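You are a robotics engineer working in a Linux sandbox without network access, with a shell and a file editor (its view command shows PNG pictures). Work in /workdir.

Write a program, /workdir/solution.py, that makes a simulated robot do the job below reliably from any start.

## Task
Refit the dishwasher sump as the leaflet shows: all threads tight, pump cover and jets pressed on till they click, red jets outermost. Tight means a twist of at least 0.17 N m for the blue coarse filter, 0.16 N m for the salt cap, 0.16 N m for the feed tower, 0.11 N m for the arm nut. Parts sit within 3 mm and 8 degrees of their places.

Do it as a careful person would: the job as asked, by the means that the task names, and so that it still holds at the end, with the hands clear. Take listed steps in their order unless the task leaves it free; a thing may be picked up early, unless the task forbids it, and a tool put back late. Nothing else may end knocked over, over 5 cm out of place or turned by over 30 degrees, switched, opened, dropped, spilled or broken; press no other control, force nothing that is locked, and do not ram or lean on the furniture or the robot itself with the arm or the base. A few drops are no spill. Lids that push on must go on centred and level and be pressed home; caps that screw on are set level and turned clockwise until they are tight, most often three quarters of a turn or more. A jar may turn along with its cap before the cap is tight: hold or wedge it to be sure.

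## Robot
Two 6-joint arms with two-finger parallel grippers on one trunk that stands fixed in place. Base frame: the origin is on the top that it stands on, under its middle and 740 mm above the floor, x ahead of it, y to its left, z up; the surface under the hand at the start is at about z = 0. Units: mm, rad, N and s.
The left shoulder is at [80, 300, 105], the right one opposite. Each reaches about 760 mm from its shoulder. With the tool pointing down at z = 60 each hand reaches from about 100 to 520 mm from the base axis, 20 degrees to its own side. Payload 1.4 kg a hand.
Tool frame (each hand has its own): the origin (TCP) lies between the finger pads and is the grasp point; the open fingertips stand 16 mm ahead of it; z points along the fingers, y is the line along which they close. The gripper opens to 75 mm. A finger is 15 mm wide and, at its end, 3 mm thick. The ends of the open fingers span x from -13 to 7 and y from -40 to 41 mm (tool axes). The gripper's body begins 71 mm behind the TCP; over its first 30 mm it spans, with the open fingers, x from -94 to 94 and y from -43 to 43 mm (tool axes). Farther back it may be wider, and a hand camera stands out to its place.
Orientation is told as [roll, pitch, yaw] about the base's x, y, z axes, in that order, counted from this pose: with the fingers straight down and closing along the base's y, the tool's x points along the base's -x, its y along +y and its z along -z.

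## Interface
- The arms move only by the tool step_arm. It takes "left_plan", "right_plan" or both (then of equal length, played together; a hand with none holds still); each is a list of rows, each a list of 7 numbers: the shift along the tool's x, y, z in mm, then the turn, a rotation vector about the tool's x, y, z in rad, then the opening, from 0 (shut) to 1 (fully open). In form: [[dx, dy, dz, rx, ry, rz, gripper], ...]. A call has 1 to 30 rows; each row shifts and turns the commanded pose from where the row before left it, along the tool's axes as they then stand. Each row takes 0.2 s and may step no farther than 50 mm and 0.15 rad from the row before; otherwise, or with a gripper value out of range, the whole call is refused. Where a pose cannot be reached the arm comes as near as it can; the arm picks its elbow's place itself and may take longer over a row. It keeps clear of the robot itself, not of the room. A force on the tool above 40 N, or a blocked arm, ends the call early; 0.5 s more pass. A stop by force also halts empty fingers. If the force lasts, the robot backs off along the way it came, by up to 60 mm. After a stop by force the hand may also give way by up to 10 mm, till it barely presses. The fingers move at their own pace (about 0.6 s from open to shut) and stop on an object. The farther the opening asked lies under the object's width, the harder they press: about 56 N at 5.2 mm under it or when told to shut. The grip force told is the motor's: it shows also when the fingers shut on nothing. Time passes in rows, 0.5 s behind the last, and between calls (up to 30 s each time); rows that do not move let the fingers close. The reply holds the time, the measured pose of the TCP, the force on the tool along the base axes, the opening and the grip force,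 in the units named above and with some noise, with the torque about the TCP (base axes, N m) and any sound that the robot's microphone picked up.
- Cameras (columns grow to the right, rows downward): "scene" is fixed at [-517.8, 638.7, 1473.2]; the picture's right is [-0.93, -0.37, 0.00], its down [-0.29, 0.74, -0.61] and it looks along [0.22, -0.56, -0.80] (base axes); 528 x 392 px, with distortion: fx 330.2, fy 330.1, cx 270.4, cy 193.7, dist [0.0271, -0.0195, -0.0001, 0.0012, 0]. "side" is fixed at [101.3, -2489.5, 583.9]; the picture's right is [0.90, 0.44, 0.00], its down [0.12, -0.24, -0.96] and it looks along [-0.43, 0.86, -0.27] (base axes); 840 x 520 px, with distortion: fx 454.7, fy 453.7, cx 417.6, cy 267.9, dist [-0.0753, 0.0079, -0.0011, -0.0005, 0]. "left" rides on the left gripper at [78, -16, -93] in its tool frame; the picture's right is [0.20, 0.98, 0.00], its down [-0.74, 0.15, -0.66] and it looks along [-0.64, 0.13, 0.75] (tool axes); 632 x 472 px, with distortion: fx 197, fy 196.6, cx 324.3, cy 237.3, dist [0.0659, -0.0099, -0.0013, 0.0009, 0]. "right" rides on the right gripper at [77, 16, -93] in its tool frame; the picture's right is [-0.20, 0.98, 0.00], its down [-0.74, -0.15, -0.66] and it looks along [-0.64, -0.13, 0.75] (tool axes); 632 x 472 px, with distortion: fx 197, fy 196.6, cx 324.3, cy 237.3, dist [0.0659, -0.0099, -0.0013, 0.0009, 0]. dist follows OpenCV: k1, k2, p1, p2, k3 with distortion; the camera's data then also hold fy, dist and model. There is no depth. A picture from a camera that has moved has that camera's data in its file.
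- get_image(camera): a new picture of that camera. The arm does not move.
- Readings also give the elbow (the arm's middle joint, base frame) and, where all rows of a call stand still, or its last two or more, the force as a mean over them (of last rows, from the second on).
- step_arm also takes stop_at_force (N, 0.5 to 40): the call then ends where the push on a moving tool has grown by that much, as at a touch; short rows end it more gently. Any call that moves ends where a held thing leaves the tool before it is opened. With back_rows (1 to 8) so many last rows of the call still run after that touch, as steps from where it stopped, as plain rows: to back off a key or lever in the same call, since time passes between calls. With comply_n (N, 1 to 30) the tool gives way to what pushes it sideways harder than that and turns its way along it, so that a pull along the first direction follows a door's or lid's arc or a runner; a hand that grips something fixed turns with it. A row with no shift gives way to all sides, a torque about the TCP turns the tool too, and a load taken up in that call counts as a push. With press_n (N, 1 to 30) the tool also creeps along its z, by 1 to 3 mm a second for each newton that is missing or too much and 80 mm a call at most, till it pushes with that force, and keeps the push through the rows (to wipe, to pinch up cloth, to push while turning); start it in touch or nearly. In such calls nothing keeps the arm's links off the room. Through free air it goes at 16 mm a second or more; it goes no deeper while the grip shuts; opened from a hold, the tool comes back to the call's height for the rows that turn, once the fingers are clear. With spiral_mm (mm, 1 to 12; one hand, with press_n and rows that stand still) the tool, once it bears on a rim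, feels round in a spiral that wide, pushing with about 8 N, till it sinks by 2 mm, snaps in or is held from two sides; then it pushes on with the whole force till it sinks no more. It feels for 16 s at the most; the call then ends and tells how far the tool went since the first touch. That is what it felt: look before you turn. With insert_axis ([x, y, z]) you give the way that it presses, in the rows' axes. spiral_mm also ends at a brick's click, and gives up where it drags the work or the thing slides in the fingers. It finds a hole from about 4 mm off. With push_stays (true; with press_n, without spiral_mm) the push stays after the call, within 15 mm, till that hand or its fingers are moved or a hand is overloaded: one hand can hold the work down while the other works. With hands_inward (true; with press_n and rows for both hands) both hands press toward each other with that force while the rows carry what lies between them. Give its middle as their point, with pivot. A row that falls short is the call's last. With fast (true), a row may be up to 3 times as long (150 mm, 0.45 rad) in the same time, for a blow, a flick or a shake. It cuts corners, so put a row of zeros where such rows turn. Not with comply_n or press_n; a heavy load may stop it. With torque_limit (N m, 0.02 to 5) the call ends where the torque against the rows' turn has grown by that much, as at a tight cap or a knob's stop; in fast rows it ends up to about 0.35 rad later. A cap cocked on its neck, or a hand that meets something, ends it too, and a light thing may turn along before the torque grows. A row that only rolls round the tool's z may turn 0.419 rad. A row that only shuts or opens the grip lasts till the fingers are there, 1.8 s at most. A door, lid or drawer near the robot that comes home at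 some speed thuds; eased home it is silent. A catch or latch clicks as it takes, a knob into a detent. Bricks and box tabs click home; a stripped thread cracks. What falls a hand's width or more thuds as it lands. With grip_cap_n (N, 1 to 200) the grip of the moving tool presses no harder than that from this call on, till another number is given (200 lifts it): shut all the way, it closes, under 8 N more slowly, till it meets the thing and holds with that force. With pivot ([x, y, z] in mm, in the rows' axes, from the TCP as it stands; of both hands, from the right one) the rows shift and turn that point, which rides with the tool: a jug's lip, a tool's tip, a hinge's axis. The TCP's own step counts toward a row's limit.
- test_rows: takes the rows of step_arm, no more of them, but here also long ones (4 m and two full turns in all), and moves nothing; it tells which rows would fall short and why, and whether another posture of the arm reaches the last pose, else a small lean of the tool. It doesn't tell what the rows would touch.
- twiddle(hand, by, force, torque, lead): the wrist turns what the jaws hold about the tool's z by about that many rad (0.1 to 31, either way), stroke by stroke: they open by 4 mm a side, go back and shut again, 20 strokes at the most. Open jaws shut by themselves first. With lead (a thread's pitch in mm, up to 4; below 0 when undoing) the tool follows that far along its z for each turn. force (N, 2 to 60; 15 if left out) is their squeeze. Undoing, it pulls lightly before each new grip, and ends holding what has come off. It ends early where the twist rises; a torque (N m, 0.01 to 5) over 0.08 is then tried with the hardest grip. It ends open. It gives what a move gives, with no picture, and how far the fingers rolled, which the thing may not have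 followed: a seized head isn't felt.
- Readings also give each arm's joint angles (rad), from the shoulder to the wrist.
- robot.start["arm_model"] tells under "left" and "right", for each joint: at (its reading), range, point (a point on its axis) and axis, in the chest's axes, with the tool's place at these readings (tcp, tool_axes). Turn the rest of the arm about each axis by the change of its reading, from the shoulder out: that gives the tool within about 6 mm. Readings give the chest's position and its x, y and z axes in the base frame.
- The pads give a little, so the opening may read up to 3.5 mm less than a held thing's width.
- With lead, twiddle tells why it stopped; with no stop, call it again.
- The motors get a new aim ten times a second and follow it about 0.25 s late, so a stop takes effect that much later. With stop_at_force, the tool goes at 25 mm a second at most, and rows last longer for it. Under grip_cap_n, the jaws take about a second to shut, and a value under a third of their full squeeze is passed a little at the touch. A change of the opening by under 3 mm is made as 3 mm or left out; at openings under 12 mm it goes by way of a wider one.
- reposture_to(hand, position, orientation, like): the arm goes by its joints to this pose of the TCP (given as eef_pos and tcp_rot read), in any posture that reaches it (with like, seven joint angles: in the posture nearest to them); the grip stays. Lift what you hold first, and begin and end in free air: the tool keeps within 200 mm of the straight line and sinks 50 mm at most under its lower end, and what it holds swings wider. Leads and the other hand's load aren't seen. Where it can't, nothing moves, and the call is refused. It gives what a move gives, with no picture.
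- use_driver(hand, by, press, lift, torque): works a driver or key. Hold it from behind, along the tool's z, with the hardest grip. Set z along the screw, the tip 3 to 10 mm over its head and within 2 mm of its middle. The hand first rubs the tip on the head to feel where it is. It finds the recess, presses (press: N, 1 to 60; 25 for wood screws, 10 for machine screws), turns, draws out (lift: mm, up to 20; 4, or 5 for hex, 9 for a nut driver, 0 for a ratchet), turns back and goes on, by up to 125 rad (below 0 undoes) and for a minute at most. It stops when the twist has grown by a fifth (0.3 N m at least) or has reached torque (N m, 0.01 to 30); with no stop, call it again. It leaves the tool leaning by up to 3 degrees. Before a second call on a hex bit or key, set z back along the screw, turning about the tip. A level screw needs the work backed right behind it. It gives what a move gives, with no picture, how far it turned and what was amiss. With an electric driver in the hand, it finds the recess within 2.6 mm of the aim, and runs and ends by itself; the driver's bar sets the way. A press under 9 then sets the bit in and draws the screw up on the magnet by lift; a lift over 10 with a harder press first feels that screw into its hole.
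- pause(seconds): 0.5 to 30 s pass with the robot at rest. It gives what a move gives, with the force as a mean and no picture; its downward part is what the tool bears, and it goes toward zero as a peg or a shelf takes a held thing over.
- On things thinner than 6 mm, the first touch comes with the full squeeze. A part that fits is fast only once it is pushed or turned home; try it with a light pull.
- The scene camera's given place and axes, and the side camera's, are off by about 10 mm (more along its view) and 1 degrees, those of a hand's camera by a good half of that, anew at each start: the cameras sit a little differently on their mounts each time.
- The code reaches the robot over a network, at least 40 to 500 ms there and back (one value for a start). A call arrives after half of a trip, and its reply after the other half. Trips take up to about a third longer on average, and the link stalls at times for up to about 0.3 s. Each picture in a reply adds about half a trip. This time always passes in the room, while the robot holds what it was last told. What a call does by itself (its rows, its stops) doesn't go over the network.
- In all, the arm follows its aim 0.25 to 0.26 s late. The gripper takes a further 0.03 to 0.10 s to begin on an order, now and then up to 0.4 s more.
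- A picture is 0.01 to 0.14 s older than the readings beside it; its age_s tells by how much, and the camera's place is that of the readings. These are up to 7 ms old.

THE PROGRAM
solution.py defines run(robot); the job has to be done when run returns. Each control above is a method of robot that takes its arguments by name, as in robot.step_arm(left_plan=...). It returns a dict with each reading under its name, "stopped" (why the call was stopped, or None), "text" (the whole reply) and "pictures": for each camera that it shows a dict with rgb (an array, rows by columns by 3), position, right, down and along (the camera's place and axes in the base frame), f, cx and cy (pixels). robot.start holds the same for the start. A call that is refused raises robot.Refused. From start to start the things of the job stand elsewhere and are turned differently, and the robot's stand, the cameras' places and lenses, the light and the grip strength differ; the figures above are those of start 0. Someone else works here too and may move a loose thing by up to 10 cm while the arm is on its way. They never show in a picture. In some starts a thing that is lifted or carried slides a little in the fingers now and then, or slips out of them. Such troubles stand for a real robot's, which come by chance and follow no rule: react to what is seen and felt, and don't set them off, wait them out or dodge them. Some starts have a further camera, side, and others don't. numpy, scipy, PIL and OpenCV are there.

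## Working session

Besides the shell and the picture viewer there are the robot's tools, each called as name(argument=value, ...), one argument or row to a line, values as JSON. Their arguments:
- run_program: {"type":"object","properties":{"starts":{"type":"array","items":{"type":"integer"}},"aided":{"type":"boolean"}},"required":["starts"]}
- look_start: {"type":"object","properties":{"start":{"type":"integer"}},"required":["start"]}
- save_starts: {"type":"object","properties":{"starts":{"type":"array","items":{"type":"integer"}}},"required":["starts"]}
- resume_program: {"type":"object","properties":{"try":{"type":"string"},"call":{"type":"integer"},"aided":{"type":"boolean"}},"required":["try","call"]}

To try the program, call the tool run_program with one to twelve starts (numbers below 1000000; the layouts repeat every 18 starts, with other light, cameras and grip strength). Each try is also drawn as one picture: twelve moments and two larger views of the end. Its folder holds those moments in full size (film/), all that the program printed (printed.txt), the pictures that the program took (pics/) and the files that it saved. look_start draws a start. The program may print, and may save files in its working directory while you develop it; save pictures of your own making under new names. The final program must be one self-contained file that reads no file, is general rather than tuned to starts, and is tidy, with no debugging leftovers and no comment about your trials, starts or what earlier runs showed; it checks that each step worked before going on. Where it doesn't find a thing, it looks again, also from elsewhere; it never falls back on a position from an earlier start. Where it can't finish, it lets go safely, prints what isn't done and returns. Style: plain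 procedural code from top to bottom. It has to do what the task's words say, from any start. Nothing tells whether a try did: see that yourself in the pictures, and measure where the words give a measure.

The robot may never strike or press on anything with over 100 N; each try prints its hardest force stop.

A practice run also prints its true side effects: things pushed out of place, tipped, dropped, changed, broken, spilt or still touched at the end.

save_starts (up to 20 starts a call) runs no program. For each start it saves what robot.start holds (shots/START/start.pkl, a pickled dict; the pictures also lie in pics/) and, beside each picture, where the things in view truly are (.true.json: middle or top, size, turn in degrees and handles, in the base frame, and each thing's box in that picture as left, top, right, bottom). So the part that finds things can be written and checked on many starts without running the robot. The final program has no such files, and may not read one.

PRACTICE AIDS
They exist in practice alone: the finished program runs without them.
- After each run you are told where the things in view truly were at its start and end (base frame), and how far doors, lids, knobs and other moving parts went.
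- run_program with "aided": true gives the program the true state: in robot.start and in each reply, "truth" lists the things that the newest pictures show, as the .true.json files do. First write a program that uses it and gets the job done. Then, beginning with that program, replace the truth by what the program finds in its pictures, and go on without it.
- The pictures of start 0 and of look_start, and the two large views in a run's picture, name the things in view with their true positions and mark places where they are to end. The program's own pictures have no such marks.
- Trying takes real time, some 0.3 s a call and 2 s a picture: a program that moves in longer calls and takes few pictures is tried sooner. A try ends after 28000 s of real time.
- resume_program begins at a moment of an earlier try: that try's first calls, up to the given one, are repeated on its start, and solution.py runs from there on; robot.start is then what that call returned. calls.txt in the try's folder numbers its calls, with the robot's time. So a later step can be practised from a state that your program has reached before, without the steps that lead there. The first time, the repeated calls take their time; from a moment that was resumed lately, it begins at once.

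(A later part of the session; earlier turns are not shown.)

```bash
cd /workdir; sed -n 1121,1650p tmp/solution_11.py
```

```text
    Rs, rng, found = resting_turns(part), np.random.default_rng(0), []
    step = min(4 + part.size / 3, 22)
    spots = [spot for spot in colour_spots(job, views, part, near, within) if not taken(job, part, spot[None], 4)]
    for spot in spots[:16]:
        around = spot + min(part.size, 70) * np.array([EX, -EX, EY, -EY, UP / 2, 0 * UP])
        worth = [shown(v, around, others[:1]).mean() ** 3 / norm(v.T[:3, 3] - spot) for v in views]
        showing = [views[i] for i in np.argsort(worth)[::-1][:1 if near is None else 2] if worth[i] > 0.4 * max(worth)]
        if not showing:
            continue
        poses = rested(job, part, frame(Rs, spot - Rs @ part.middle))
        guesses = [climb(job, showing[0], part, T, [step], rng) for T in poses]
        guesses = guesses[:1] + sorted(guesses[1:], key=lambda g: -g[0])[:2 * fits]
        guesses = [climb(job, showing[0], part, T, [step, step / 2, step / 4], rng) for _, T in guesses]
        guesses = guesses[:1] + sorted(guesses[1:], key=lambda g: -g[0])[:fits]
        found += [(fit_resting(job, showing, part, T, others, 1), showing) for contrast, T in guesses if contrast > 0.3]
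    if near is not None and part.T is not None and norm(apply(part.T, part.middle) - near) < 10:
        found += [(fit_resting(job, views, part, part.T, others, seed), views) for seed in (0, 1)]
    found.sort(key=lambda f: -f[0].score)
    again = [fit_resting(job, showing, part, f.T, others, seed) for f, showing in found[:3] for seed in (2, 3)]
    found = sorted([f for f, _ in found] + again, key=lambda f: -f.score)
    return [f for f in found if not taken(job, part, apply(f.T, part.skin), 0)]


def fit_all_turns(job, views, part, found):
    """Fits a part anew, where it was found, from every way that it may be turned; returns the best fit."""
    Rs, others = resting_turns(part), mounted(job, part) + [([BOARD], job.board)]
    fits = [fit_resting(job, views, part, T, others, 0) for T in frame(Rs, apply(found.T, part.middle) - Rs @ part.middle)]
    return max([found] + [f for f in fits if not taken(job, part, apply(f.T, part.skin), 0)], key=lambda f: f.score)


def seek_by_edges(job, views, part):
    """The best fit of a long part on or beside the sump, where its grey does not stand out."""
    plate = apply(job.sump, [(x, y, PLATE_TOP) for x in range(-130, 51, 60) for y in range(-165, 166, 55)])
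    views = sorted(views, key=lambda v: -shown(v, plate).mean() * unit(v.T[:3, 3] - job.sump[:3, 3])[2])[:3]
    view, guesses = views[0], []
    spots = np.vstack([plate, plate * (1, 1, 0) + BOARD_TOP * UP, plate[14:21] + 30 * UP])
    for R, spot in [(R, spot) for R in resting_turns(part) for spot in spots]:
        T = frame(R, spot - (part.outline @ R[2]).min() * UP)
        P, tangent = visible_edges(view, part.shape, T)
        plain = unhidden(3 * apply(T, P) - 2 * view.T[:3, 3], view.T[:3, 3], [([LEAFLET], job.leaflet)])
        if plain.sum() > 12:
            uv, n, J = edge_geometry(view, T, P[plain], tangent[plain])
            shift, score = best_shift(view, uv, n, int(min(32 * view.f[0] / norm(spot - view.T[:3, 3]), 60)))
            slide = np.linalg.lstsq(J[:, :2], n @ shift, rcond=None)[0]
            guesses.append(((score - 0.1) * len(uv) ** 0.5, shifted(T, (*slide, 0))))
    guesses = [T for _, T in sorted(guesses, key=lambda g: -g[0])[:400] if not taken(job, part, apply(T, part.skin), 0)]
    fits = [fit(views, part.shape, T, [8, 8, 10, .2, .2, .1], mounted(job, part), reaches=(10, 5, 3)) for T in guesses[:80]]
    return max(fits, key=lambda f: (f.score - 0.25) * f.count ** 0.5, default=Record(score=0.))


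def way_up(job, views, part, T):
    """The spray arm's pose or its mirror image, which differ by the nipples alone."""
    twins = [T, T @ frame(turns(0, np.pi), 18.8 * UP)]
    fits = [fit(views, part.shape[3:], T, [1.5] * 3 + [.01] * 3, mounted(job, part) + [(part.shape[:3], T)]) for T in twins]
    return twins[np.argmax([(f.score - 0.33) * f.count for f in fits])]


def taken(job, part, points, margin):
    """Whether something else that is known is where the points are."""
    known = well_known(job, part) + [([TOWEL], job.board), (POSTS, np.eye(4))]
    return np.mean(clearance(points[:, None], 0, known, floor=False) < margin) > 0.3


def share_out(offers):
    """Chooses at most one of each part's fits, so that no two overlap and their scores add up to the most."""
    fits = [(part, f) for part, found in offers for f in found]
    middles = np.reshape([apply(f.T, part.middle) for part, f in fits], (-1, 1, 3))
    overlap = np.array([clearance(middles, 0, [(part.shape, f.T)], floor=False) < 3 for part, f in fits])
    overlap, choices = overlap + overlap.T, [[]]
    for part, _ in offers:
        choices += [chosen + [i] for chosen in choices for i in range(len(fits))
                    if fits[i][0] is part and not overlap[i, chosen].any()]
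        choices = sorted(choices, key=lambda chosen: -sum(fits[i][1].score for i in chosen))[:100]
    return [fits[i] for i in choices[0]]


def find_parts(job, views, parts):
    """Finds the parts, those that are easiest to tell first, and notes where else each might be."""
    for part in parts:
        part.T, part.score = None, 0.
    found = {}
    for part in sorted(parts, key=lambda p: -p.size * (p.kind != "fine filter") - 12 * (p.kind == "jet")):
        if part.name not in found:
            fits = seek(job, views, part, fits=6 if part.size > 50 else 3)
            middles = np.reshape([apply(f.T, part.middle) for f in fits], (-1, 3))
            found[part.name] = [f for i, f in enumerate(fits) if (norm(middles[:i] - middles[i]) > 12).all()][:6]
            if fits and fits[0].score > SURE + 0.13:
                part.T, part.score = fits[0].T, fits[0].score
    for part in parts:
        part.T, part.score, part.places = None, 0., [apply(f.T, part.middle) for f in found[part.name]]
    for part, f in share_out([(part, found[part.name]) for part in parts]):
        part.T, part.score = f.T, f.score


# ---------------------------------------------------------------- choosing grasps and ways

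# Points of the pads, in the tool frame, that a part's axis may pass through.
DEEP, TIP, CORNER = (-1.4, 0, 5), (1, 0, 11), (3.2, 0, 12.3)
TIP_CORNERS = np.array([(7.5, 0, 15.5), (-5, 0, 15.5)])
# Where a part is taken: half width, height of the lowest fingertip, place along the part, pad, greatest lean, cost.
GRIPS = {
    "sieve": [(29.8, 4.5, 0, TIP, 50, 0)],
    "strainer": [(18.2, 15.2, 0, TIP, 60, 0), (18.2, 6, 0, TIP, 180, .2)],
    "impeller": [(7, 15, 0, TIP, 115, 0)],
    "fine filter": [(23.1, 22, 0, DEEP, 180, 0), (23.1, 29, 0, TIP, 70, .2)],
    "pump cover": [(25.7, 10, 0, DEEP, 180, 0), (25.7, 19, 0, TIP, 60, .3)],
    "salt cap": [(26.5, 9, 0, DEEP, 180, 0), (26.5, 17, 0, TIP, 60, .3)],
    "coarse filter": [(25.2, 41, 0, TIP, 180, 0)],
    "tower": [(17.1, 50, 0, DEEP, 135, 0), (8.1, 70, 0, TIP, 135, 2)],
    "ring": [(16.2, 1.3, 0, CORNER, 50, 0)],
    "spray arm": [(23.1, 3, 0, TIP, 50, 0)] + [(16.3, 3, x, TIP, 50, .8) for x in (-45, 45)]
                 + [(13.7, 3, x, TIP, 50, 2) for x in (-96, 96)],
    "nut": [(15.3, 5, 0, TIP, 180, 0)],
    "jet": [(7.9, 3.8, 0, TIP, 180, 0), (7.9, 4.8, 0, CORNER, 180, .3)],
}
SPINS = frame(turns(2, np.arange(24) * np.pi / 12))
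BARRED = 1e3
# A part's place on the sump, the height of its foot there, that of the rim that it has to find,
# and the height at which it comes to bear before it is pressed or screwed down.
SEATS = {
    "sieve": (FILTER_SEAT, PLATE_TOP, 49.6, PLATE_TOP), "strainer": (SALT_SEAT, PLATE_TOP, 47.8, PLATE_TOP),
    "impeller": (PUMP_SEAT, PLATE_TOP, 52.5, PLATE_TOP), "fine filter": (FILTER_SEAT, PLATE_TOP, 50.5, PLATE_TOP),
    "pump cover": (PUMP_SEAT, PLATE_TOP, 61.8, 40), "salt cap": (SALT_SEAT, 35, 59.7, 44),
    "coarse filter": (FILTER_SEAT, 37, 76.8, 43), "tower": (TOWER_SEAT, 35, 47.5, 44),
    "ring": (TOWER_SEAT, 97.2, 138.8, 97.2), "spray arm": (TOWER_SEAT, 106, 138.8, 106),
    "nut": (TOWER_SEAT, 125, 138.8, 137),
}
# The twist, in N m, at which a thread is tight, and its pitch.
THREADS = {"salt cap": (0.16, 3), "coarse filter": (0.17, 6), "tower": (0.16, 3), "nut": (0.11, 2)}
SNAPS = ("pump cover", "jet")
# The height of a jet's foot on the spray arm, and the angle by which that arm tips on its bearing.
JET_FOOT, PLAY = 16., 0.06
SUPPORTS = {"ring": "tower", "spray arm": "tower", "nut": "spray arm", "jet": "spray arm"}


def part_of(job, kind):
    return next(part for part in job.parts if part.kind == kind)


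def seat_of(job, part):
    """Where a part belongs, going by what it sits on."""
    if part.kind == "jet":
        T = apply(part_of(job, "spray arm").T, (part.nipple, 0, JET_FOOT))
        return Record(T=frame(p=T), rim=T[2] + 8.6, bearing=T[2] + 2.5)
    at, foot, rim, bearing = SEATS[part.kind]
    centre = apply(job.sump, (*at, 0))
    if part.kind in SUPPORTS:
        under = part_of(job, SUPPORTS[part.kind]).T
        centre = apply(under, (rim - under[2, 3]) * UP)
    return Record(T=frame(p=(*centre[:2], foot)), rim=rim, bearing=bearing)


def grasps_of(part, arm):
    """The ways to hold a part: the tool's frames in the part's, the widths and the costs."""
    grasps = []
    for half, tip, along, pad, most, cost in GRIPS[part.kind]:
        for lean in np.radians([a for a in np.arange(-175, 181, 5) if abs(a) <= most and (abs(a) < 60 or a % 10 == 0)]):
            height = tip + max(3.5, ((TIP_CORNERS - pad) @ (np.sin(lean), 0, np.cos(lean))).max())
            grasps.append((tool_frame((along, 0, height), 0, lean), pad, 2 * half, cost))
    if part.kind in ("jet", "fine filter", "coarse filter"):
        grasps += [(frame(turns(0, side * np.pi / 2), part.middle), (x, 0, 11), 2 * part.middle[2], 2)
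                   for side in (1, -1) for x in (-2, 1, 4)]
    G, pads, widths, costs = map(np.array, zip(*grasps))
    G = shifted(G, -(G[:, :3, :3] @ pads[..., None])[..., 0])
    balls, radii = hand_balls(arm, 40)
    clear = clearance(apply(G, balls[radii > 5]), radii[radii > 5], [(part.shape, np.eye(4))], floor=False) > 5
    return G[clear], widths[clear], costs[clear]


def backed_off(T, distance):
    """Tool poses drawn back, half upward and half along the fingers."""
    return shifted(T, distance * unit(UP - T[..., :3, 2]))


def rest_pose(arm):
    return polar_pose(arm, *SURVEY[-1])


def surroundings(job, arm, without=None):
    """Everything that a hand has to keep clear of; the other hand is at rest."""
    other = rest_pose(next(a for a in job.arms.values() if a is not arm))
    return fixtures(job) + bodies(job, without) + [([box((-110, -60, -230), (110, 60, 20))], other)]


def strain(arm, T):
    """The cost of tool poses for the arm's limits."""
    room = ease(arm, T)
    return np.where(room > 0.03, 2 * np.clip(1 - room / 0.35, 0, 1) ** 2 + 60 * (0.08 - room).clip(0), BARRED)


def pose_costs(job, arm, part, T, width, raised):
    """The cost of tool poses at a part, and of the raised ones from which they are reached."""
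    slant = 0.89 if part is part_of(job, "spray arm") else 0.6
    costs = np.where((T[..., 2, 2] < 0.2) & (abs(T[..., 2, 1]) < slant), 0., BARRED)
    balls, radii = hand_balls(arm, width)
    free = costs < BARRED
    costs[free] = np.where((T[free][:, 2, :3] @ balls.T + T[free][:, 2, 3:] - radii).min(1) > 0.5, 0, BARRED)
    for poses in (T, raised):
        free = costs < BARRED
        costs[free] = np.maximum(costs[free], strain(arm, poses[free]))
    free = costs < BARRED
    if free.any():
        room = clearance(apply(T[free], balls), radii, surroundings(job, arm, part))
        wrist = np.abs(joints_to(arm, T[free])[:, 4:])
        costs[free] += np.where(room > 0.5, 1.5 * np.clip(1 - room / 3.5, 0, 1) ** 2, BARRED) + 0.1 * (wrist ** 2).sum(1)
    return costs


def level_spun(part, T):
    """A part's poses with all the turns about its axis that look alike."""
    if part.kind == "spray arm":
        return T[..., None, :, :] @ SPINS[::12]
    axis = T[..., :3, 2]
    side = unit(np.cross(UP, axis) + 1e-3 * EY)
    side = unit(side - axis * (side * axis).sum(-1, keepdims=True))
    return frame(np.stack([np.cross(side, axis), side, axis], -1), T[..., :3, 3])[..., None, :, :] @ SPINS


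def resting_costs(job, arm, part, places, G, widths):
    """Tool poses and costs for taking or leaving a part at places with grasps G, at the best turn for each."""
    poses, costs = np.zeros((len(places), len(G), 4, 4)), np.zeros((len(places), len(G)))
    for width, first in [(width, first) for width in set(widths) for first in range(0, len(places), 12)]:
        T = level_spun(part, places[first:first + 12])[:, None] @ G[None, widths == width, None]
        each = pose_costs(job, arm, part, T, min(width, 75), backed_off(T, 40))
        poses[first:first + 12, widths == width] = np.take_along_axis(T, each.argmin(-1)[..., None, None, None], 2)[:, :, 0]
        costs[first:first + 12, widths == width] = each.min(-1)
    return poses, costs


def seat_costs(job, arm, part, G, width):
    """For each grasp: the part's pose on its seat at the best turn, the cost, and the range of turn round it."""
    seat = seat_of(job, part)
    poses = frame(job.sump[:3, :3], seat.T[:3, 3]) @ SPINS
    T = poses[None] @ G[:, None]
    costs = pose_costs(job, arm, part, T, min(width + 9, 75), shifted(T, max(seat.rim + 12 - seat.T[2, 3], 35) * UP))
    costs += 0.6 * (np.arccos(-G[:, None, 2, 2].clip(-1, 1)) / 0.9) ** 2
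    if part.kind == "spray arm":
        costs += 1.5 * np.abs(SPINS[:, 0, 0]) ** 0.5
    span = np.zeros(costs.shape)
    if part.kind in THREADS:
        for k in range(1, 5):
            ends = np.maximum(np.roll(costs, k, 1), np.roll(costs, -k, 1))
            span += (span == k - 1) & (ends < np.minimum(costs + 1.5, BARRED))
        costs += np.array([BARRED, 4, 1.2, 0.3, 0])[span.astype(int)]
    best = costs.argmin(1)
    return poses[best], costs.min(1), span[np.arange(len(G)), best] * np.pi / 12


def free_places(job, part):
    """Resting poses on level ground, clear of other things, where a part can be put down to be taken anew.

    A spray arm or impeller that has fallen over may also be put down aslant, so that it tips the right way up.
    """
    spots = apply(job.board, [(x, y, 0) for x in range(-230, 80, 20) for y in range(-470, 481, 20)])
    reach = 20 if part.kind == "spray arm" else min(part.size, 40) + 8
    ring = reach * np.vstack([0 * UP, SPINS[::3, :3, 0]])
    under = ground(job, spots[:, None] + ring)
    spots[:, 2] = under[:, 0]
    obstacles = fixtures(job) + bodies(job, part)
    spots = spots[(np.ptp(under, axis=1) == 0) & (under[:, 0] <= BOARD_TOP) & (spots[:, 0] > 165)]
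    spots = spots[clearance(spots[:, None] + 2 * ring + 14 * UP, 0, obstacles, floor=False) > 2]
    chosen = [spots[norm(spots - apply(part.T, part.middle)).argmin()]]
    while len(chosen) < 14:
        chosen.append(spots[norm(spots[:, None] - chosen).min(1).argmax()])
    tilts = [*part.tilts] + [0.88] * (part.kind in ("spray arm", "impeller"))
    tilts = [t for t in tilts if t < 3 and t <= angle_between(part.T[:3, 2], UP) + 0.3]
    if part.kind == "spray arm":
        Rs = np.vstack([SPINS[::2, :3, :3] @ turns(0, t) if t else SPINS[:12, :3, :3] for t in tilts])
    else:
        Rs = np.vstack([SPINS[::3 if t else 24, :3, :3] @ turns(1, t) for t in tilts])
    places = rested(job, part, frame(Rs, np.array(chosen)[:, None] - Rs @ part.middle).reshape(-1, 4, 4))
    outlines = apply(places, np.vstack([part.outline[::5], part.skin]))
    level = np.ptp(ground(job, outlines[:, None] + 8 * SPINS[::6, None, :3, 0]), axis=(1, 2)) == 0
    return places[level & (clearance(outlines + 12 * UP, 0, obstacles, floor=False) > 8)]


def pick_costs(job, part, G, openings):
    """Tool poses and costs for each hand to take a part with grasps G. Poses like those that have failed cost more."""
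    picks, costs = map(np.vstack, zip(*[resting_costs(job, arm, part, part.T[None], G, openings) for arm in job.arms.values()]))
    for k, T in part.failed:
        costs[k] += 2 * np.exp(-norm((picks[k] - T)[:, :3, :3].reshape(-1, 9)) ** 2 / 0.1)
    return picks, costs


def plan(job, part, gap):
    """The first move of the cheapest way to bring a part to its seat, putting it down in between where needed."""
    arms = list(job.arms.values())
    G, widths, own = grasps_of(part, arms[0])
    own = own + 2.5
    picks, costs = pick_costs(job, part, G, widths + 2 * gap)
    direct = np.array([seat_costs(job, arm, part, G, widths[0])[1] for arm in arms])
    onward, targets = direct, np.full(direct.shape, -1)
    if (costs + own + direct).min() > 6.5 and costs.min() < BARRED:
        places = free_places(job, part)
        stops = np.stack([resting_costs(job, arm, part, places, G, widths + 14)[1] for arm in arms], 1)
        stops += (0.5 * (places[:, 2, 2] < 0.9) + norm(places[:, :3, 3] - part.T[:3, 3]) / 1000)[:, None, None]
        for _ in range(4 * bool(len(places))):
            through = stops + (stops + own + onward).min((1, 2))[:, None, None]
            targets, onward = np.where(through.min(0) < direct, through.argmin(0), -1), np.minimum(through.min(0), direct)
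    total = costs + own + onward
    k, g = np.unravel_index(total.argmin(), total.shape)
    if total[k, g] < BARRED:
        return Record(arm=arms[k], hand=k, pick=picks[k, g], width=widths[g], opening=min(widths[g] + 2 * gap, 75),
                      place=places[targets[k, g]] if targets[k, g] >= 0 else None)


def plan_askew(job, part):
    """A move into the open for a small part that lies where no proper grasp has room: the jaws take it across a slant."""
    R = (turns(0, np.radians([-55, -40, -25, 25, 40, 55]))[:, None] @ turns(1, np.arange(24) * np.pi / 12)).reshape(-1, 3, 3)
    extent = R[:, :, 1] @ (part.outline - part.middle).T
    centres = part.middle + R[:, :, 1] * (extent.max(1) + extent.min(1))[:, None] / 2
    G = np.vstack([frame(R, centres - R @ pad) for pad in (TIP, CORNER)])
    widths, places = np.tile(np.ptp(extent, axis=1).round(), 2), free_places(job, part)
    picks, costs = pick_costs(job, part, G, widths + 7)
    costs += 0.4 * (np.arange(len(G)) >= len(R)) + BARRED * (widths > 68)
    k, g = np.unravel_index(costs.argmin(), costs.shape)
    if costs[k, g] < BARRED and part.size < 40 and len(places):
        return Record(arm=list(job.arms.values())[k], hand=k, pick=picks[k, g], width=widths[g] - 2, opening=widths[g] + 7,
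                      place=places[0])


def rolled_grasps():
    """Ways to hold the spray arm from all round its length: across its width, across a diagonal or by its faces."""
    grasps = []
    for x, half, thick, cost in [(0, 23, 9.2, 0), (-45, 16.3, 6, .5), (45, 16.3, 6, .5), (-96, 13.9, 6, 2), (96, 13.9, 6, 2)]:
        for roll, depth in [(0, 5), (np.pi / 2, -3), (np.pi, 5)] + [(0.56, 7), (np.pi - 0.56, 7)] * bool(x):
            for lean in np.radians(range(-30, 31, 15)):
                height = ((TIP_CORNERS - TIP) @ (np.sin(lean), 0, np.cos(lean))).max() - depth
                G = frame(turns(0, roll), (x, 0, 9.4)) @ tool_frame(height * UP, 0, lean)
                width = 2 * (half * abs(np.cos(roll)) + thick * np.sin(roll))
                grasps.append((shifted(G, -G[:3, :3] @ TIP), round(width, 1), cost + abs(lean) + (depth == 7)))
    return map(np.array, zip(*grasps))


def plan_rolling(job, part):
    """A move into the open for a spray arm that has rolled over or lies hemmed in, which leaves it as upright as may be."""
    G, widths, own = rolled_grasps()
    picks, costs = pick_costs(job, part, G, widths + 9)
    usable, places = costs.min(0) < BARRED, free_places(job, part)
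    if not (usable.any() and len(places)):
        return None
    G, widths, picks, costs = G[usable], widths[usable], picks[:, usable], (costs + own)[:, usable]
    stops = np.stack([resting_costs(job, arm, part, places, G, widths + 9)[1] for arm in job.arms.values()], 1)
    total = costs + stops + (norm(places[:, :3, 3] - part.T[:3, 3]) / 300 + 10 * (0.65 - places[:, 2, 2]).clip(0))[:, None, None]
    i, k, g = np.unravel_index(total.argmin(), total.shape)
    if total[i, k, g] < BARRED:
        return Record(arm=list(job.arms.values())[k], hand=k, pick=picks[k, g], width=widths[g], opening=widths[g] + 9,
                      place=places[i])


def look_poses(job, arm, part, point):
    """Two tool poses from which the hand's camera sees a place well and from different sides, and their cost.

    After setbacks with a part the choice is varied, so that a misleading view is not taken again and again.
    """
    bearing = np.arctan2(*(point - arm.base)[1::-1])
    rolls, pitches = np.radians([-100, -70, -35, 0, 35, 70, 100]), np.radians(range(-25, 66, 15))
    roll, pitch, x, z = [a.ravel() for a in np.meshgrid(rolls, pitches, (0, 30, 60), (55, 85, 125, 180))]
    T = tool_frame(point, bearing + roll, pitch)
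    T = shifted(T, -T[:, :3, 0] * x[:, None] - T[:, :3, 2] * z[:, None])
    camera = T @ arm.mount
    sight = camera[:, :3, 3] - point
    off_axis = np.arccos(-(unit(sight) * camera[:, :3, 2]).sum(1)) + np.arctan2(min(part.size, 55) + 18, norm(sight))
    costs = (strain(arm, T) + abs(norm(sight) - 130 - part.size) / 70 + 3 * (unit(sight)[:, 2] - 0.85) ** 2
             + 0.15 * roll ** 2 + 10 * (off_axis - 0.78).clip(0) + 0.6 * min(part.setbacks, 3) * job.rng.random(len(T)))
    balls, radii = hand_balls(arm, 75)
    free = np.flatnonzero(costs < BARRED)
    obstacles = surroundings(job, arm) + [([stud(60, -20, 25)], frame(p=point))]
    free = free[clearance(apply(T[free], balls), radii, obstacles) > 15]
    around = point + np.vstack([12 * SPINS[::6, :3, 0], 6 * SPINS[::6, :3, 0] - 5 * UP, 0 * UP])
    blockers = fixtures(job) + bodies(job, part)
    free = free[np.argsort(costs[free])[:60]]
    for i in free:
        costs[i] += 3 * np.mean(~unhidden(around, point + sight[i], blockers))
    if not len(free):
        return [], BARRED
    first = free[costs[free].argmin()]
    apart = norm(unit(sight[free]) - unit(sight[first]))
    second = free[(costs[free] + 8 * (0.35 - apart).clip(0) + 0.3 * abs(roll[free] - roll[first])).argmin()]
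    return [T[first], T[second]], costs[first] + costs[second]


def way_to(job, arm, T, caution=1):
    """Joint readings along a short way to a pose that keeps the hand, and what it holds, clear of everything."""
    goal, t = joints_to(arm, T), np.linspace(0, 1, 21)[:, None]
    bumps = np.array([(0, -rise, fold, rise * level - fold * level, 0, 0)
                      for rise in (0, .07, .15, .25, .4, .6) for fold in (0, .2, .45, -.25) for level in (0, 1)])
    paths = []
    for wait in (0, 0.2):
        share = np.clip((t - wait) / (1 - 2 * wait), 0, 1)
        paths += list(arm.q + share * (goal - arm.q) + bumps[:, None] * np.minimum(1, 5 * np.minimum(t, 1 - t)))
    paths = np.array(paths)
    paths = paths.clip(np.minimum(JOINT_LOW + 0.04, goal), np.maximum(JOINT_HIGH - 0.04, goal))
    poses = true_pose(arm, paths)
    balls, radii = hand_balls(arm, max(arm.opening, arm.width))
    if arm.load is not None:
        load = apply(arm.held, np.vstack([arm.load.outline[::4], arm.load.skin]))
        balls, radii = np.vstack([balls, load]), np.r_[radii, np.zeros(len(load))]
    costs = norm(np.diff(poses[..., :3, 3], axis=1)).sum(1) / 100
    for room, enough in ((clearance(apply(poses, balls), radii, surroundings(job, arm, arm.load)), 20),
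                         (self_clearance(arm, paths, poses), 14 * caution)):
        wanted = np.minimum(enough, np.minimum(room[:, :1] + 60 * caution * t.T, room[:, -1:] + 60 * caution * (1 - t.T)))
        costs += ((wanted - room).clip(0) ** 2).max(1) / 15
    return paths[costs.argmin(), 1:]


# ---------------------------------------------------------------- looking closely


def travel(job, arm, T):
    """Takes a hand through free air to a pose, once the other is at rest."""
    for other in job.arms.values():
        if other is not arm and norm(other.q - joints_to(other, rest_pose(other))) > 0.3:
            follow(job, other, way_to(job, other, rest_pose(other)))
    for caution in (1, 2, 4):
        reply = follow(job, arm, way_to(job, arm, T, caution))
        if norm(difference(true_pose(arm), T)[:3]) < 25 and not reply["stopped"]:
            return
    raise Setback("the hand did not get through")


def views_of(job, part, point):
    """Two close views of a place, by the hand that sees it best."""
    offers = [(arm, *look_poses(job, arm, part, point)) for arm in job.arms.values()]
    arm, poses, _ = min(offers, key=lambda o: o[2] + 0.5 * (norm(o[0].q - joints_to(o[0], rest_pose(o[0]))) < 0.3))
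    arm.opening, views = 75, []
    for T in poses:
        travel(job, arm, T)
        views.append(look(job, arm))
    return views


def overview(job):
    views = []
    for arm in job.arms.values():
        arm.opening = 75
        for place in SURVEY:
            travel(job, arm, polar_pose(arm, *place))
            views.append(look(job, arm))
            views[-1].slopes = None
    return views


def see_by_sump(job, views, part):
    """Tells whether a part that has fallen is seen on or beside the sump, in the views and then from close by."""
    found = seek_by_edges(job, views, part)
    if found.score > 0.45:
        views = views_of(job, part, apply(found.T, part.middle))
        found = fit(views, part.shape, found.T, [4, 4, 4, .05, .05, .05], mounted(job, part), reaches=(6, 3))
    if found.score > 0.45:
        part.T, part.score = way_up(job, views, part, found.T), 1.
    return found.score > 0.45


def inspect(job, part):
    """Finds a part's pose from close by.

    Where it isn't, the search widens: to the whole bench, and then to the places that other parts hold on little evidence.
    """
    loose = [other for other in job.parts if other is not part and not other.seated and other.T is not None]
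    for overviews, least in enumerate((0.43, 0.43, 0.4, 0.36)):
        for other in loose * (overviews == 2):
            other.score *= 0.8
        if overviews:
            views = overview(job)
            find_parts(job, views, [part])
            if part.kind == "spray arm" and part.score <= SURE and see_by_sump(job, views, part):
                return
        places, tried = [] if part.T is None else [apply(part.T, part.middle)], []
        if overviews or part.score <= SURE:
            places += part.places
        while places and len(tried) < 4:
            point = places.pop(0)
            if any(norm(point - p) < 25 for p in tried):
                continue
            tried.append(point)
            views = views_of(job, part, point)
            if views and norm((point - seat_of(job, part).T[:3, 3])[:2]) < 40 and see_on_seat(job, part, views):
                return
            found = seek(job, views, part, point, 50, 12) if views else []
            if found and 0.3 < found[0].score < 0.58:
                found = [fit_all_turns(job, views, part, found[0])]
            expected = found and part.score > 0.4 and norm(apply(found[0].T, part.middle) - apply(part.T, part.middle)) < 10
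            if found and found[0].score > least - 0.1 * expected:
                T = found[0].T
                if part.kind == "spray arm" and part.setbacks:
                    T = way_up(job, views, part, T)
                part.T, part.score = learn_height(job, views[0], part, T), max(found[0].score, SURE + 0.01)
                for other in loose:
                    if taken(job, other, apply(other.T, other.skin), 3):
                        other.T, other.score = None, 0.
                return
            around = seek(job, views, part, point, 170) if views else []
            places = [apply(f.T, part.middle) for f in around[:1] if f.score > 0.3] + places
    raise Unfinished("the " + part.name + " was not found")


def see_again(job, part, view, slack):
    """Corrects the pose of a part that has been seen, and makes sure that it is still there."""
    tilt = 0.015 if part.T[2, 2] > 0.998 else 0.05
    spread = [slack, slack, 1 + min(height_doubt(view, part.T[:3, 3]), slack), tilt, tilt, 0.06]
    others = mounted(job, part) + [([BOARD], shifted(job.board, -3 * UP))]
    tries = [fit([view], part.shape, part.T, belief(part.T, part.middle, spread), others, shift, (5, 3))
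             for shift in (0, int(3 * slack))]
    found = max(tries, key=lambda f: f.score + 0.3 * colour_contrast(view, part, f.T, f.T))
    contrast = colour_contrast(view, part, found.T, found.T)
    if found.count > 15 and (found.score < 0.33 or contrast < 0.1 and part.colour != "grey"):
        part.seated = False
        raise Setback("it is no longer where it was")
    part.T = found.T


def see_load(job, arm, view):
    """Finds how the part lies in the fingers: it can slide along the pads and pivot between them."""
    part, T = arm.load, view.tool @ arm.held
    pinch, found = apply(inverse(arm.held), 8 * UP), None
    for slack, angle in [(1, 0), (2, 0), (2, .2), (2, -.2), (2, .45), (2, -.45), (2, .7), (2, -.7)]:
        T0 = swung(T, apply(T, pinch), angle * view.tool[:3, 1])
        pivoting = 0.002 * min(part.size, 30) * slack
        prior = belief(T0, pinch, [2.5 * slack, 1.2, 2.5 * slack, .03, pivoting, .03], view.tool[:3, :3])
        other = fit([view], part.shape, T0, prior, mounted(job, part), 12 * (slack - 1), (6, 3))
        other.score -= 6 * abs(angle) / max(part.size, 20)
        if found is None or other.score > found.score + max(0.04, 6 / (1 + found.count)):
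            found = other
        if found.score > 0.6:
            break
    if found.score > 0.3:
        part.T, arm.held = found.T, inverse(view.tool) @ found.T
```

```bash
cd /workdir; sed -n 1651,2178p tmp/solution_11.py
```

```text
def see_support(job, part, view):
    """Corrects the pose of the tower or the spray arm, for a part that goes on it; tells whether that was seen."""
    if part.kind not in SUPPORTS:
        return True
    under = part_of(job, SUPPORTS[part.kind])
    others = mounted(job, under) + [(part.shape, part.T)] * (part.T is not None and not part.seated)
    T0 = frame(upright(under.T), apply(job.sump, (*TOWER_SEAT, SEATS[under.kind][1])))
    prior = [1.5, 1.5, 1, .01, .01]
    tries = [fit([view], under.shape, T0, prior + [0.02], others, reaches=reaches) for reaches in ((3,), (8, 4))]
    for angle in sorted(np.arange(-7, 9) * np.pi / 16, key=abs) * (under.kind == "spray arm"):
        if max(f.score for f in tries) < 0.5:
            tries.append(fit([view], under.shape, T0 @ frame(turns(2, angle)), prior + [0.1], others, reaches=(16, 8, 4)))
    found = max(tries, key=lambda f: f.score)
    move_seated(job, under, found.T if found.score > 0.37 else T0)
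    return found.score > 0.37


def see_sump(job):
    """Looks at the sump anew, which may have been pushed, and at the spray arm, which turns freely."""
    spray_arm = part_of(job, "spray arm")
    allow_drift(job, 2)
    for view in views_of(job, spray_arm, apply(job.sump, 60 * UP))[1:]:
        if spray_arm.seated:
            see_support(job, part_of(job, "jet"), view)


def upright(T):
    return turn(aligning(T[:3, 2], UP)) @ T[:3, :3]


def move_seated(job, part, T):
    """Notes a new pose of a part on the sump; the jets go along with the spray arm."""
    for jet in job.parts:
        if jet.kind == "jet" and jet.seated and part.kind == "spray arm":
            jet.T = T @ inverse(part.T) @ jet.T
    part.T = T


def skew(job, part):
    """The angle by which the spray arm is off the sump's long axis."""
    x, y, _ = job.sump[:3, :3].T @ part.T[:3, 0]
    return np.arctan2(y, x) % np.pi - np.pi / 2


def see_on_seat(job, part, views):
    """Tells whether a part is seen at its seat, and notes whether it sits there centred, level and low enough."""
    see_support(job, part, views[0])
    seat, others = seat_of(job, part), mounted(job, part)
    last = seat.T if part.T is None else part.T
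    swing = .15 if part.kind == "spray arm" else .01
    heights = {seat.T[2, 3], seat.bearing, np.clip(last[2, 3], seat.T[2, 3], seat.rim)}
    snug = max((fit(views, part.shape, frame(upright(last), (*seat.T[:2, 3], z)), [.8, .8, 3, .015, .015, swing], others,
                    reaches=(5, 3)) for z in heights), key=lambda f: f.score)
    free = max((fit(views, part.shape, T, belief(T, part.middle, [5, 5, 5, .2, .2, swing]), others, reaches=(10, 5, 3),
                    seed=seed) for T in (snug.T, last) for seed in range(2)), key=lambda f: f.score)
    found = snug if snug.score > free.score - 0.08 else free
    depths = np.arange(-9, 10.)[:, None] * (found is free and len(views) == 1)
    feet = found.T[:3, 3] + depths * unit(found.T[:3, 3] - views[0].T[:3, 3])
    miss = norm(feet - feet.clip(seat.T[:3, 3] - 2 * UP, (*seat.T[:2, 3], seat.bearing + 1))).min()
    coloured = part.colour == "grey" or max(colour_contrast(v, part, found.T, found.T) for v in views) > 0.15
    seen = found.score > 0.4 and coloured
    part.seated = seen and miss < 2.8 and angle_between(found.T[:3, 2], UP) < 0.12
    if seen:
        move_seated(job, part, snug.T if part.seated else found.T)
        part.score = 1.
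    return seen


# ---------------------------------------------------------------- taking and putting down


def close_on(job, arm, part, G, width, tolerance=1.5):
    """Brings the open hand to the grasp G on a part, and shuts it."""
    opening = arm.opening
    settle(job, arm, part.T @ G, 8 * UP, tolerance, 3)
    miss = apply(inverse(true_pose(arm)), apply(part.T @ G, 8 * UP)) - 8 * UP
    if norm(miss) > 5.5:
        raise Setback("the hand did not get down to it")
    set_grip(job, arm, 0)
    if not -5.8 < arm.width - width < 2.5:
        set_grip(job, arm, opening)
        raise Setback("the fingers did not close on it as they should")
    arm.load, arm.held = part, shifted(inverse(G), miss * (1, 0, 1))


def grip(job, arm, part, T, width, opening, above):
    """Closes a hand on a part, aiming anew by a look from above and by one from right at it."""
    G, arm.opening = inverse(part.T) @ T, opening
    travel(job, arm, above)
    see_again(job, part, look(job, arm), 2 if part.seated else 6)
    glide(job, arm, part.T @ G, 12)
    if not part.seated:
        see_again(job, part, look(job, arm), 2.5)
    close_on(job, arm, part, G, width)


def held_down(job, arm):
    """Tells by a light pull whether the load is fast to what it sits on."""
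    follow(job, arm, [arm.q], down=0)
    T = true_pose(arm)
    glide(job, arm, shifted(T, 7 * UP), down=0)
    return true_pose(arm)[2, 3] < T[2, 3] + 2.5


def lift(job, arm):
    """Raises the load clear of what it rests on, and sees how it lies in the fingers."""
    part, seat = arm.load, seat_of(job, arm.load)
    on_seat = norm((part.T - seat.T)[:2, 3]) < 15
    if on_seat and part.T[2, 3] < seat.rim + 3 and held_down(job, arm):
        part.seated = True
        let_go(job, arm, lambda T: shifted(T, 35 * UP))
        raise Setback("it has caught on its seat")
    part.seated, T = False, true_pose(arm)
    rise = max(14, seat.rim + 10 - part.T[2, 3]) if on_seat else 14
    end = backed_off(shifted(T, (rise - 14) * UP), 40)
    follow(job, arm, line(arm, T, shifted(T, rise * UP)) + [joints_to(arm, end)], 14)
    see_load(job, arm, look(job, arm))


def pick(job, part, move):
    part.failed.append((move.hand, move.pick))
    grip(job, move.arm, part, move.pick, move.width, move.opening, backed_off(move.pick, 40))
    job.origin = part.T
    lift(job, move.arm)
    part.failed.pop()
    part.misses = 0


def lower(job, arm, P, least):
    """Lowers the load, turned as P and over its place, until it is held up or its foot is at the least height."""
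    goal = arm.load.T[2, 3]
    while goal > least and arm.load.T[2, 3] < goal + 2.5:
        goal = max(min(arm.load.T[2, 3], goal) - 7, least)
        glide(job, arm, shifted(P, (goal - P[2, 3]) * UP) @ inverse(arm.held), 4, down=0)


def let_go(job, arm, away):
    """Eases the push, opens, and draws the hand back to a pose that the function gives."""
    follow(job, arm, [arm.q], down=1)
    arm.load = None
    set_grip(job, arm, arm.width + 12)
    glide(job, arm, away(true_pose(arm)), 16)


def set_down(job, arm, P):
    """Lowers the load from over a resting pose until the ground bears it, and lets go."""
    part = arm.load
    glide(job, arm, shifted(P, 4 * UP) @ inverse(arm.held), 12)
    lower(job, arm, P, P[2, 3] - 17)
    let_go(job, arm, lambda T: backed_off(T, 45))
    part.T, part.places = rested(job, part, part.T), []


def put_down(job, arm, places):
    """Sets the load down on the best of some resting poses that the hand can reach, or nearly reach."""
    part, G = arm.load, inverse(arm.held)
    for rise in (0, 2, 5):
        poses, costs = resting_costs(job, arm, part, shifted(places, rise * UP), G[None], np.array([arm.width + 9]))
        costs = costs[:, 0] + 0.5 * (1 - places[:, 2, 2]) + 1.5 * (np.arange(len(places)) > 0)
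        if costs.min() < BARRED:
            P = poses[costs.argmin(), 0] @ arm.held
            travel(job, arm, backed_off(P @ G, 25))
            see_load(job, arm, look(job, arm))
            set_down(job, arm, P)
            return
    raise Setback("it cannot be put down as it is held")


# ---------------------------------------------------------------- fitting


def wiggle(job, arm, P, radius):
    """Rubs the load round a small circle, so that it drops over the rim that holds it up."""
    T = shifted(P, (arm.load.T[2, 3] - P[2, 3]) * UP) @ inverse(arm.held)
    circle = np.vstack([radius * SPINS[::3, :3, 0], radius * EX, 0 * EX])
    follow(job, arm, joints_to(arm, shifted(T, circle)), 0.75 * radius, down=5)


def rub_down(job, arm, P):
    """Lowers the load, rubbing it round where it is held up; tells whether it has got down onto its seat."""
    part, seat = arm.load, seat_of(job, arm.load)
    for radius in (1, 2.5, 4.5, 2.5, 0):
        lower(job, arm, P, seat.bearing - 4)
        if part.T[2, 3] < min(seat.bearing + 2.5, seat.rim - 4) or not radius:
            return part.T[2, 3] < seat.bearing + 3
        wiggle(job, arm, P, radius)


def tipping(T, x):
    """How the spray arm turns from the pose T once a push on the nipple at x has taken up the play of its bearing."""
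    return PLAY * np.sign(x) * T[:3, 1]


def slip_over(job, arm, P):
    """Lowers a jet and sees whether it is over its nipple. If it stands on top, that tells how far it is from the camera."""
    part, under = arm.load, part_of(job, "spray arm")
    lower(job, arm, P, P[2, 3] - PLAY * abs(part.nipple) - 1)
    wiggle(job, arm, P, 1.2)
    view = make_view(take_picture(job, arm), np.eye(4))
    place_view(arm, view)
    sight, before = unit(part.T[:3, 3] - view.T[:3, 3]), part.T
    see_load(job, arm, view)
    x, y, _ = apply(inverse(under.T), part.T[:3, 3])
    poses = [under.T @ frame(turns(2, angle)) for angle in (0, y / x)]
    found = max((fit([view], under.shape, swung(T, apply(T, 9 * UP), tipping(T, x)), [1.5, 1.5, 1.5, .02, .02, .03],
                     mounted(job, under) + [(part.shape, part.T)], reaches=reaches)
                 for T in poses for reaches in ((3,), (10, 5, 3))), key=lambda f: f.score)
    if found.score < 0.37:
        return False
    move_seated(job, under, frame(upright(found.T), under.T[:3, 3]))
    foot, depth = apply(found.T, (part.nipple, 0, JET_FOOT)), np.clip(sight @ (before - part.T)[:3, 3], -4, 4)
    misses = part.T[:3, 3] + depth * sight - foot - np.linspace(0, 3, 7)[:, None] * found.T[:3, 2]
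    along = misses @ sight
    doubt = np.hypot(along / 2.5, norm(misses - along[:, None] * sight) / 0.6).min()
    if doubt > 3:
        depth = np.clip(depth + (8.6 - misses[0, 2]) * sight[2] / (sight[2] ** 2 + 0.04), -4, 4)
    part.T = shifted(part.T, depth * sight)
    arm.held = inverse(view.tool) @ part.T
    return doubt <= 3


def insert(job, arm):
    """Puts the load on its seat. Returns its pose there in the middle of a stroke, and the range of turn round that."""
    part = arm.load
    (P,), (cost,), (span,) = seat_costs(job, arm, part, shifted(inverse(arm.held), 2.5 * UP)[None], arm.width)
    if cost >= BARRED:
        raise Setback("it cannot be fitted as it is held")
    R = P[:3, :3] @ turns(2, span)
    if part.kind == "jet":
        R = turn(tipping(part_of(job, "spray arm").T, part.nipple)) @ R
    for attempt in range(4):
        seat = seat_of(job, part)
        T = frame(R, (*seat.T[:2, 3], seat.rim + 9)) @ inverse(arm.held)
        if attempt:
            glide(job, arm, shifted(true_pose(arm), (seat.rim + 7 - part.T[2, 3]) * UP), 10, down=0)
        (glide if attempt else travel)(job, arm, T)
        view = look(job, arm)
        if not (attempt and part.kind == "jet"):
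            see_load(job, arm, view)
        see_support(job, part, view)
        seat = seat_of(job, part)
        P = frame(R, seat.T[:3, 3])
        T = shifted(P, (seat.rim + 3.5 - P[2, 3]) * UP) @ inverse(arm.held)
        if ease(arm, T) < 0:
            raise Setback("it has slid too far in the fingers")
        glide(job, arm, T)
        settle(job, arm, T, arm.held[:3, 3], 0.8, 5)
        part.seated = (slip_over if part.kind == "jet" else rub_down)(job, arm, P) or clicked(job, part)
        allow_drift(job, 0.7)
        if part.seated:
            return frame(R @ turns(2, -span), (*seat.T[:2, 3], min(part.T[2, 3], seat.bearing))), span
    raise Setback("it does not go onto its seat")


def arc(arm, P, G, first, last):
    """Joint readings that take the grasp G round a part's axis, from one angle to another counted from its pose P."""
    return joints_to(arm, P @ frame(turns(2, np.linspace(first, last, int(abs(last - first) / 0.1) + 2)[1:])) @ G)


def stroke(job, arm, P, span):
    """Turns the load clockwise through one stroke, in small steps once it resists; tells whether it is tight."""
    part, at = arm.load, span
    while at > 0.05 - span:
        goal, limit = (at - 0.07, {}) if part.firm else (-span, {"torque_limit": 0.15})
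        reply = follow(job, arm, arc(arm, P, inverse(arm.held), at, goal), down=4, **limit)
        now = turn_vector(part.T[:3, :3] @ P[:3, :3].T)[2]
        at = now if reply["stopped"] else goal
        twist = arm.torque[2] + np.cross(true_pose(arm)[:3, 3] - P[:3, 3], arm.force)[2] / 1000
        part.twist = twist - np.median(part.idle)
        part.firm = part.firm + 1 if reply["stopped"] or part.twist > 0.12 else 0
        if part.twist > 2.3 * THREADS[part.kind][0] or part.firm > 9:
            return True
        if not part.firm:
            part.idle.append(twist)
    return False


def tighten(job, arm, P, span, G, width):
    """Screws the load down stroke by stroke; tells whether it has come up tight."""
    part, seat = arm.load, seat_of(job, arm.load)
    pitch = THREADS[part.kind][1]
    for count in range(int(((seat.bearing - seat.T[2, 3]) / pitch + 1.5) * np.pi / span)):
        if stroke(job, arm, P, span):
            return True
        follow(job, arm, [arm.q], down=1)
        P[2, 3] = max(P[2, 3] - pitch * span / np.pi, seat.T[2, 3] - 1)
        arm.load, part.T = None, P @ frame(turns(2, span))
        set_grip(job, arm, min(width + 12, 75))
        follow(job, arm, arc(arm, P, G, -span, span), 46)
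        if count % 5 == 3:
            see_again(job, part, look(job, arm), 1)
            P[:3, 3] = part.T[:3, 3]
            part.T = P @ frame(turns(2, span))
        close_on(job, arm, part, G, width, 2)
    return False


def clicked(job, part):
    return part.kind in SNAPS and job.clicks > 0


def press_home(job, arm):
    """Pushes the load down harder and harder until it clicks."""
    part, q = arm.load, arm.q
    part.presses += 1
    for force in (9, 14, 19, 24, 30):
        if not clicked(job, part):
            follow(job, arm, [q], down=force)


def leave_seated(job, arm):
    """Lets go of the load on its seat, and makes sure that it sits there: by its click, by a look, or by two more."""
    part = arm.load
    let_go(job, arm, lambda T: shifted(T, 35 * UP))
    allow_drift(job, 1.5 if part.kind in THREADS else 0.5)
    see_on_seat(job, part, [look(job, arm)])
    if clicked(job, part):
        part.T, part.seated, part.fast = seat_of(job, part).T, True, True
    if not part.seated:
        see_on_seat(job, part, views_of(job, part, apply(seat_of(job, part).T, part.middle)) or [look(job, arm)])
    if not part.seated:
        part.fast = False
        raise Setback("it does not sit on its seat")


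def seat_load(job, arm):
    """Puts the load on its seat, starts its thread or presses it home, and lets go."""
    part = arm.load
    P, span = insert(job, arm)
    part.firm, part.idle, part.presses = 0, [0.06], 0
    if part.kind in THREADS:
        stroke(job, arm, P, span)
    elif part.kind in SNAPS and true_pose(arm)[2, 2] < -0.65:
        press_home(job, arm)
    leave_seated(job, arm)


def reconsider(job, part):
    """Searches the whole bench for a part that the hands miss time and again: something else may pass for it."""
    last = part.T, part.score
    find_parts(job, overview(job), [part])
    if part.score <= SURE:
        part.T, part.score = last


def bring(job, part):
    """Takes a part to its seat, or to a place from which it can be taken better."""
    part.misses += 1
    if part.misses % 4 == 0:
        reconsider(job, part)
    inspect(job, part)
    if part.seated:
        return
    move = plan(job, part, 7) or plan(job, part, 3.5) or (plan_rolling if part.kind == "spray arm" else plan_askew)(job, part)
    if move is None:
        raise Setback("no hand can take it where it lies")
    arm = move.arm
    pick(job, part, move)
    if move.place is not None:
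        put_down(job, arm, np.vstack([move.place[None], free_places(job, part)]))
    else:
        seat_load(job, arm)


def take_seated(job, part):
    """Grips a part on its seat in the way that suits turning or pressing it best."""
    G, widths, own = grasps_of(part, job.arms["left"])
    offers = [(arm, *seat_costs(job, arm, part, G, widths[0])) for arm in job.arms.values()]
    costs = np.array([costs + own for _, _, costs, _ in offers])
    k, g = np.unravel_index(costs.argmin(), costs.shape)
    if costs.min() >= BARRED:
        raise Unfinished("no hand can work on the " + part.name)
    arm, P, span = offers[k][0], frame(offers[k][1][g, :3, :3], part.T[:3, 3]), offers[k][3][g]
    part.T = P @ frame(turns(2, span))
    grip(job, arm, part, part.T @ G[g], widths[g], min(widths[g] + 14, 75), shifted(part.T @ G[g], 35 * UP))
    P[:3, 3] = part.T[:3, 3]
    return arm, P, span, G[g], widths[g]


def straighten(job, part):
    """Turns the spray arm by a nipple or a jet until it lies along the sump, which then bears the push on the jets."""
    jets = {jet.nipple: jet for jet in job.parts if jet.kind == "jet" and jet.seated}
    G = grasps_of(part_of(job, "jet"), job.arms["left"])[0]
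    G, offers = (SPINS[:, None] @ G[G[:, 2, 2] < -0.6][::2]).reshape(-1, 4, 4), []
    for x, share, arm in [(x, share, arm) for x in NIPPLES for share in (1, 0.5) for arm in job.arms.values()]:
        angles, width = -skew(job, part) * share * np.linspace(0, 1, 3), 15.8 if x in jets else 7.6
        T = (part.T @ frame(turns(2, angles)) @ frame(p=(x, 0, JET_FOOT - 1.3 * (x not in jets))))[:, None] @ G
        costs = pose_costs(job, arm, jets.get(x), T, width + 14, shifted(T, 35 * UP)).max(0) + G[:, 2, 2]
        offers.append((costs.min() + 9 * (1 - share) + 60 / abs(x), arm, T[0, costs.argmin()], angles[-1], width))
    cost, arm, T, angle, width = min(offers, key=lambda o: o[0])
    if cost > BARRED / 2:
        raise Setback("no hand can turn it")
    grip(job, arm, part, T, width, width + 14, shifted(T, 35 * UP))
    before = part.T
    follow(job, arm, arc(arm, before, inverse(arm.held), 0, angle), 14, down=0)
    after, part.T = part.T, before
    move_seated(job, part, after)
    leave_seated(job, arm)


def fasten(job, part):
    """Screws or presses home a part that sits on its seat. One that stays loose is set on anew."""
    if part.kind == "spray arm":
        part.fast = abs(skew(job, part)) < 0.1
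        if not part.fast:
            straighten(job, part)
    elif part.kind in THREADS:
        arm, *hold = take_seated(job, part)
        if tighten(job, arm, *hold):
            leave_seated(job, arm)
            part.fast = part.T[2, 3] < seat_of(job, part).T[2, 3] + 3 + 1.5 * part.checked
            part.firm, part.checked = 1, True
        else:
            lift(job, arm)
            seat_load(job, arm)
    elif part.kind in SNAPS:
        arm = take_seated(job, part)[0]
        if part.presses < 4:
            press_home(job, arm)
            leave_seated(job, arm)
        else:
            lift(job, arm)
            seat_load(job, arm)
    else:
        part.fast = True


def recover(job):
    """Frees both hands after a setback; what they still hold is put down."""
    for arm in job.arms.values():
        part = arm.load
        if part and arm.width > 3 and not (part.seated or clicked(job, part)):
            for way in (lay_aside, drop_gently):
                try:
                    if arm.load and arm.width > 3:
                        way(job, arm)
                except Setback:
                    pass
        if arm.load:
            arm.load = None
            if not part.seated:
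                part.score, part.T, part.places = 0., rested(job, part, part.T), []
            set_grip(job, arm, max(arm.width + 12, 30))
        if true_pose(arm)[2, 3] < 190:
            glide(job, arm, backed_off(true_pose(arm), 35), 12)


def lay_aside(job, arm):
    if arm.load.T[2, 3] < seat_of(job, arm.load).rim + 10:
        lift(job, arm)
    put_down(job, arm, np.vstack([free_places(job, arm.load), job.origin[None]]))


def drop_gently(job, arm):
    """Lets go of the load just over the place that it came from, however it is held."""
    part = arm.load
    P = rested(job, part, shifted(part.T, apply(job.origin, part.middle) - apply(part.T, part.middle)))
    follow(job, arm, way_to(job, arm, shifted(P, 25 * UP) @ inverse(arm.held)))
    set_down(job, arm, P)


# ---------------------------------------------------------------- the job


def install(job, part):
    job.clicks, upset = 0, False
    for _ in range(14):
        if clicked(job, part):
            part.T, part.seated, part.fast = seat_of(job, part).T, True, True
        if part.seated and part.fast:
            return
        try:
            if upset:
                see_sump(job)
            upset = False
            (fasten if part.seated else bring)(job, part)
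        except Setback as setback:
            print(part.name + ":", setback)
            part.setbacks, upset = part.setbacks + 1, True
            recover(job)
    raise Unfinished("the " + part.name + " could not be fitted")


def find_all(job):
    views = survey(job)
    for arm in job.arms.values():
        learn_grey(job, arm, views)
    find_parts(job, views, job.parts)


def fit_all(job):
    spray_arm, jets = part_of(job, "spray arm"), [part for part in job.parts if part.kind == "jet"]
    for part in job.parts:
        if part.kind == "jet" and not part.seated:
            spray_arm.fast = abs(skew(job, spray_arm)) < 0.2
            install(job, spray_arm)
            used = [jet.nipple for jet in jets if jet.seated]
            free = [x for x in NIPPLES if (abs(x) > 100) == (part.colour == "red") and x not in used]
            part.nipple = min(free, key=lambda x: apply(spray_arm.T, x * EX)[1])
        install(job, part)
    see_sump(job)
    spray_arm.fast = False
    install(job, spray_arm)


def park(job):
    recover(job)
    for arm in job.arms.values():
        arm.opening = 75
        follow(job, arm, way_to(job, arm, rest_pose(arm)) if job.leaflet is not None else [joints_to(arm, rest_pose(arm))])


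def run(robot):
    job = Record(robot=robot, arms={hand: new_arm(robot.start, hand) for hand in ("left", "right")},
                 parts=[new_part(*entry) for entry in PARTS], sump=None, board=None, leaflet=None,
                 drift=np.zeros((6, 6)), clicks=0, origin=None, rng=np.random.default_rng(0))
    try:
        find_all(job)
        fit_all(job)
        twists = ["%s %.2f" % (part.name, part.twist) for part in job.parts if part.kind in THREADS]
        print("The sump is refitted. Twists in N m:", ", ".join(twists))
    except Exception as trouble:
        print("Stopped:", trouble)
        print("Not done:", ", ".join(part.name for part in job.parts if not (part.seated and part.fast)))
    try:
        park(job)
    except (Setback, robot.Refused) as trouble:
        print("The hands are not parked:", trouble)
```

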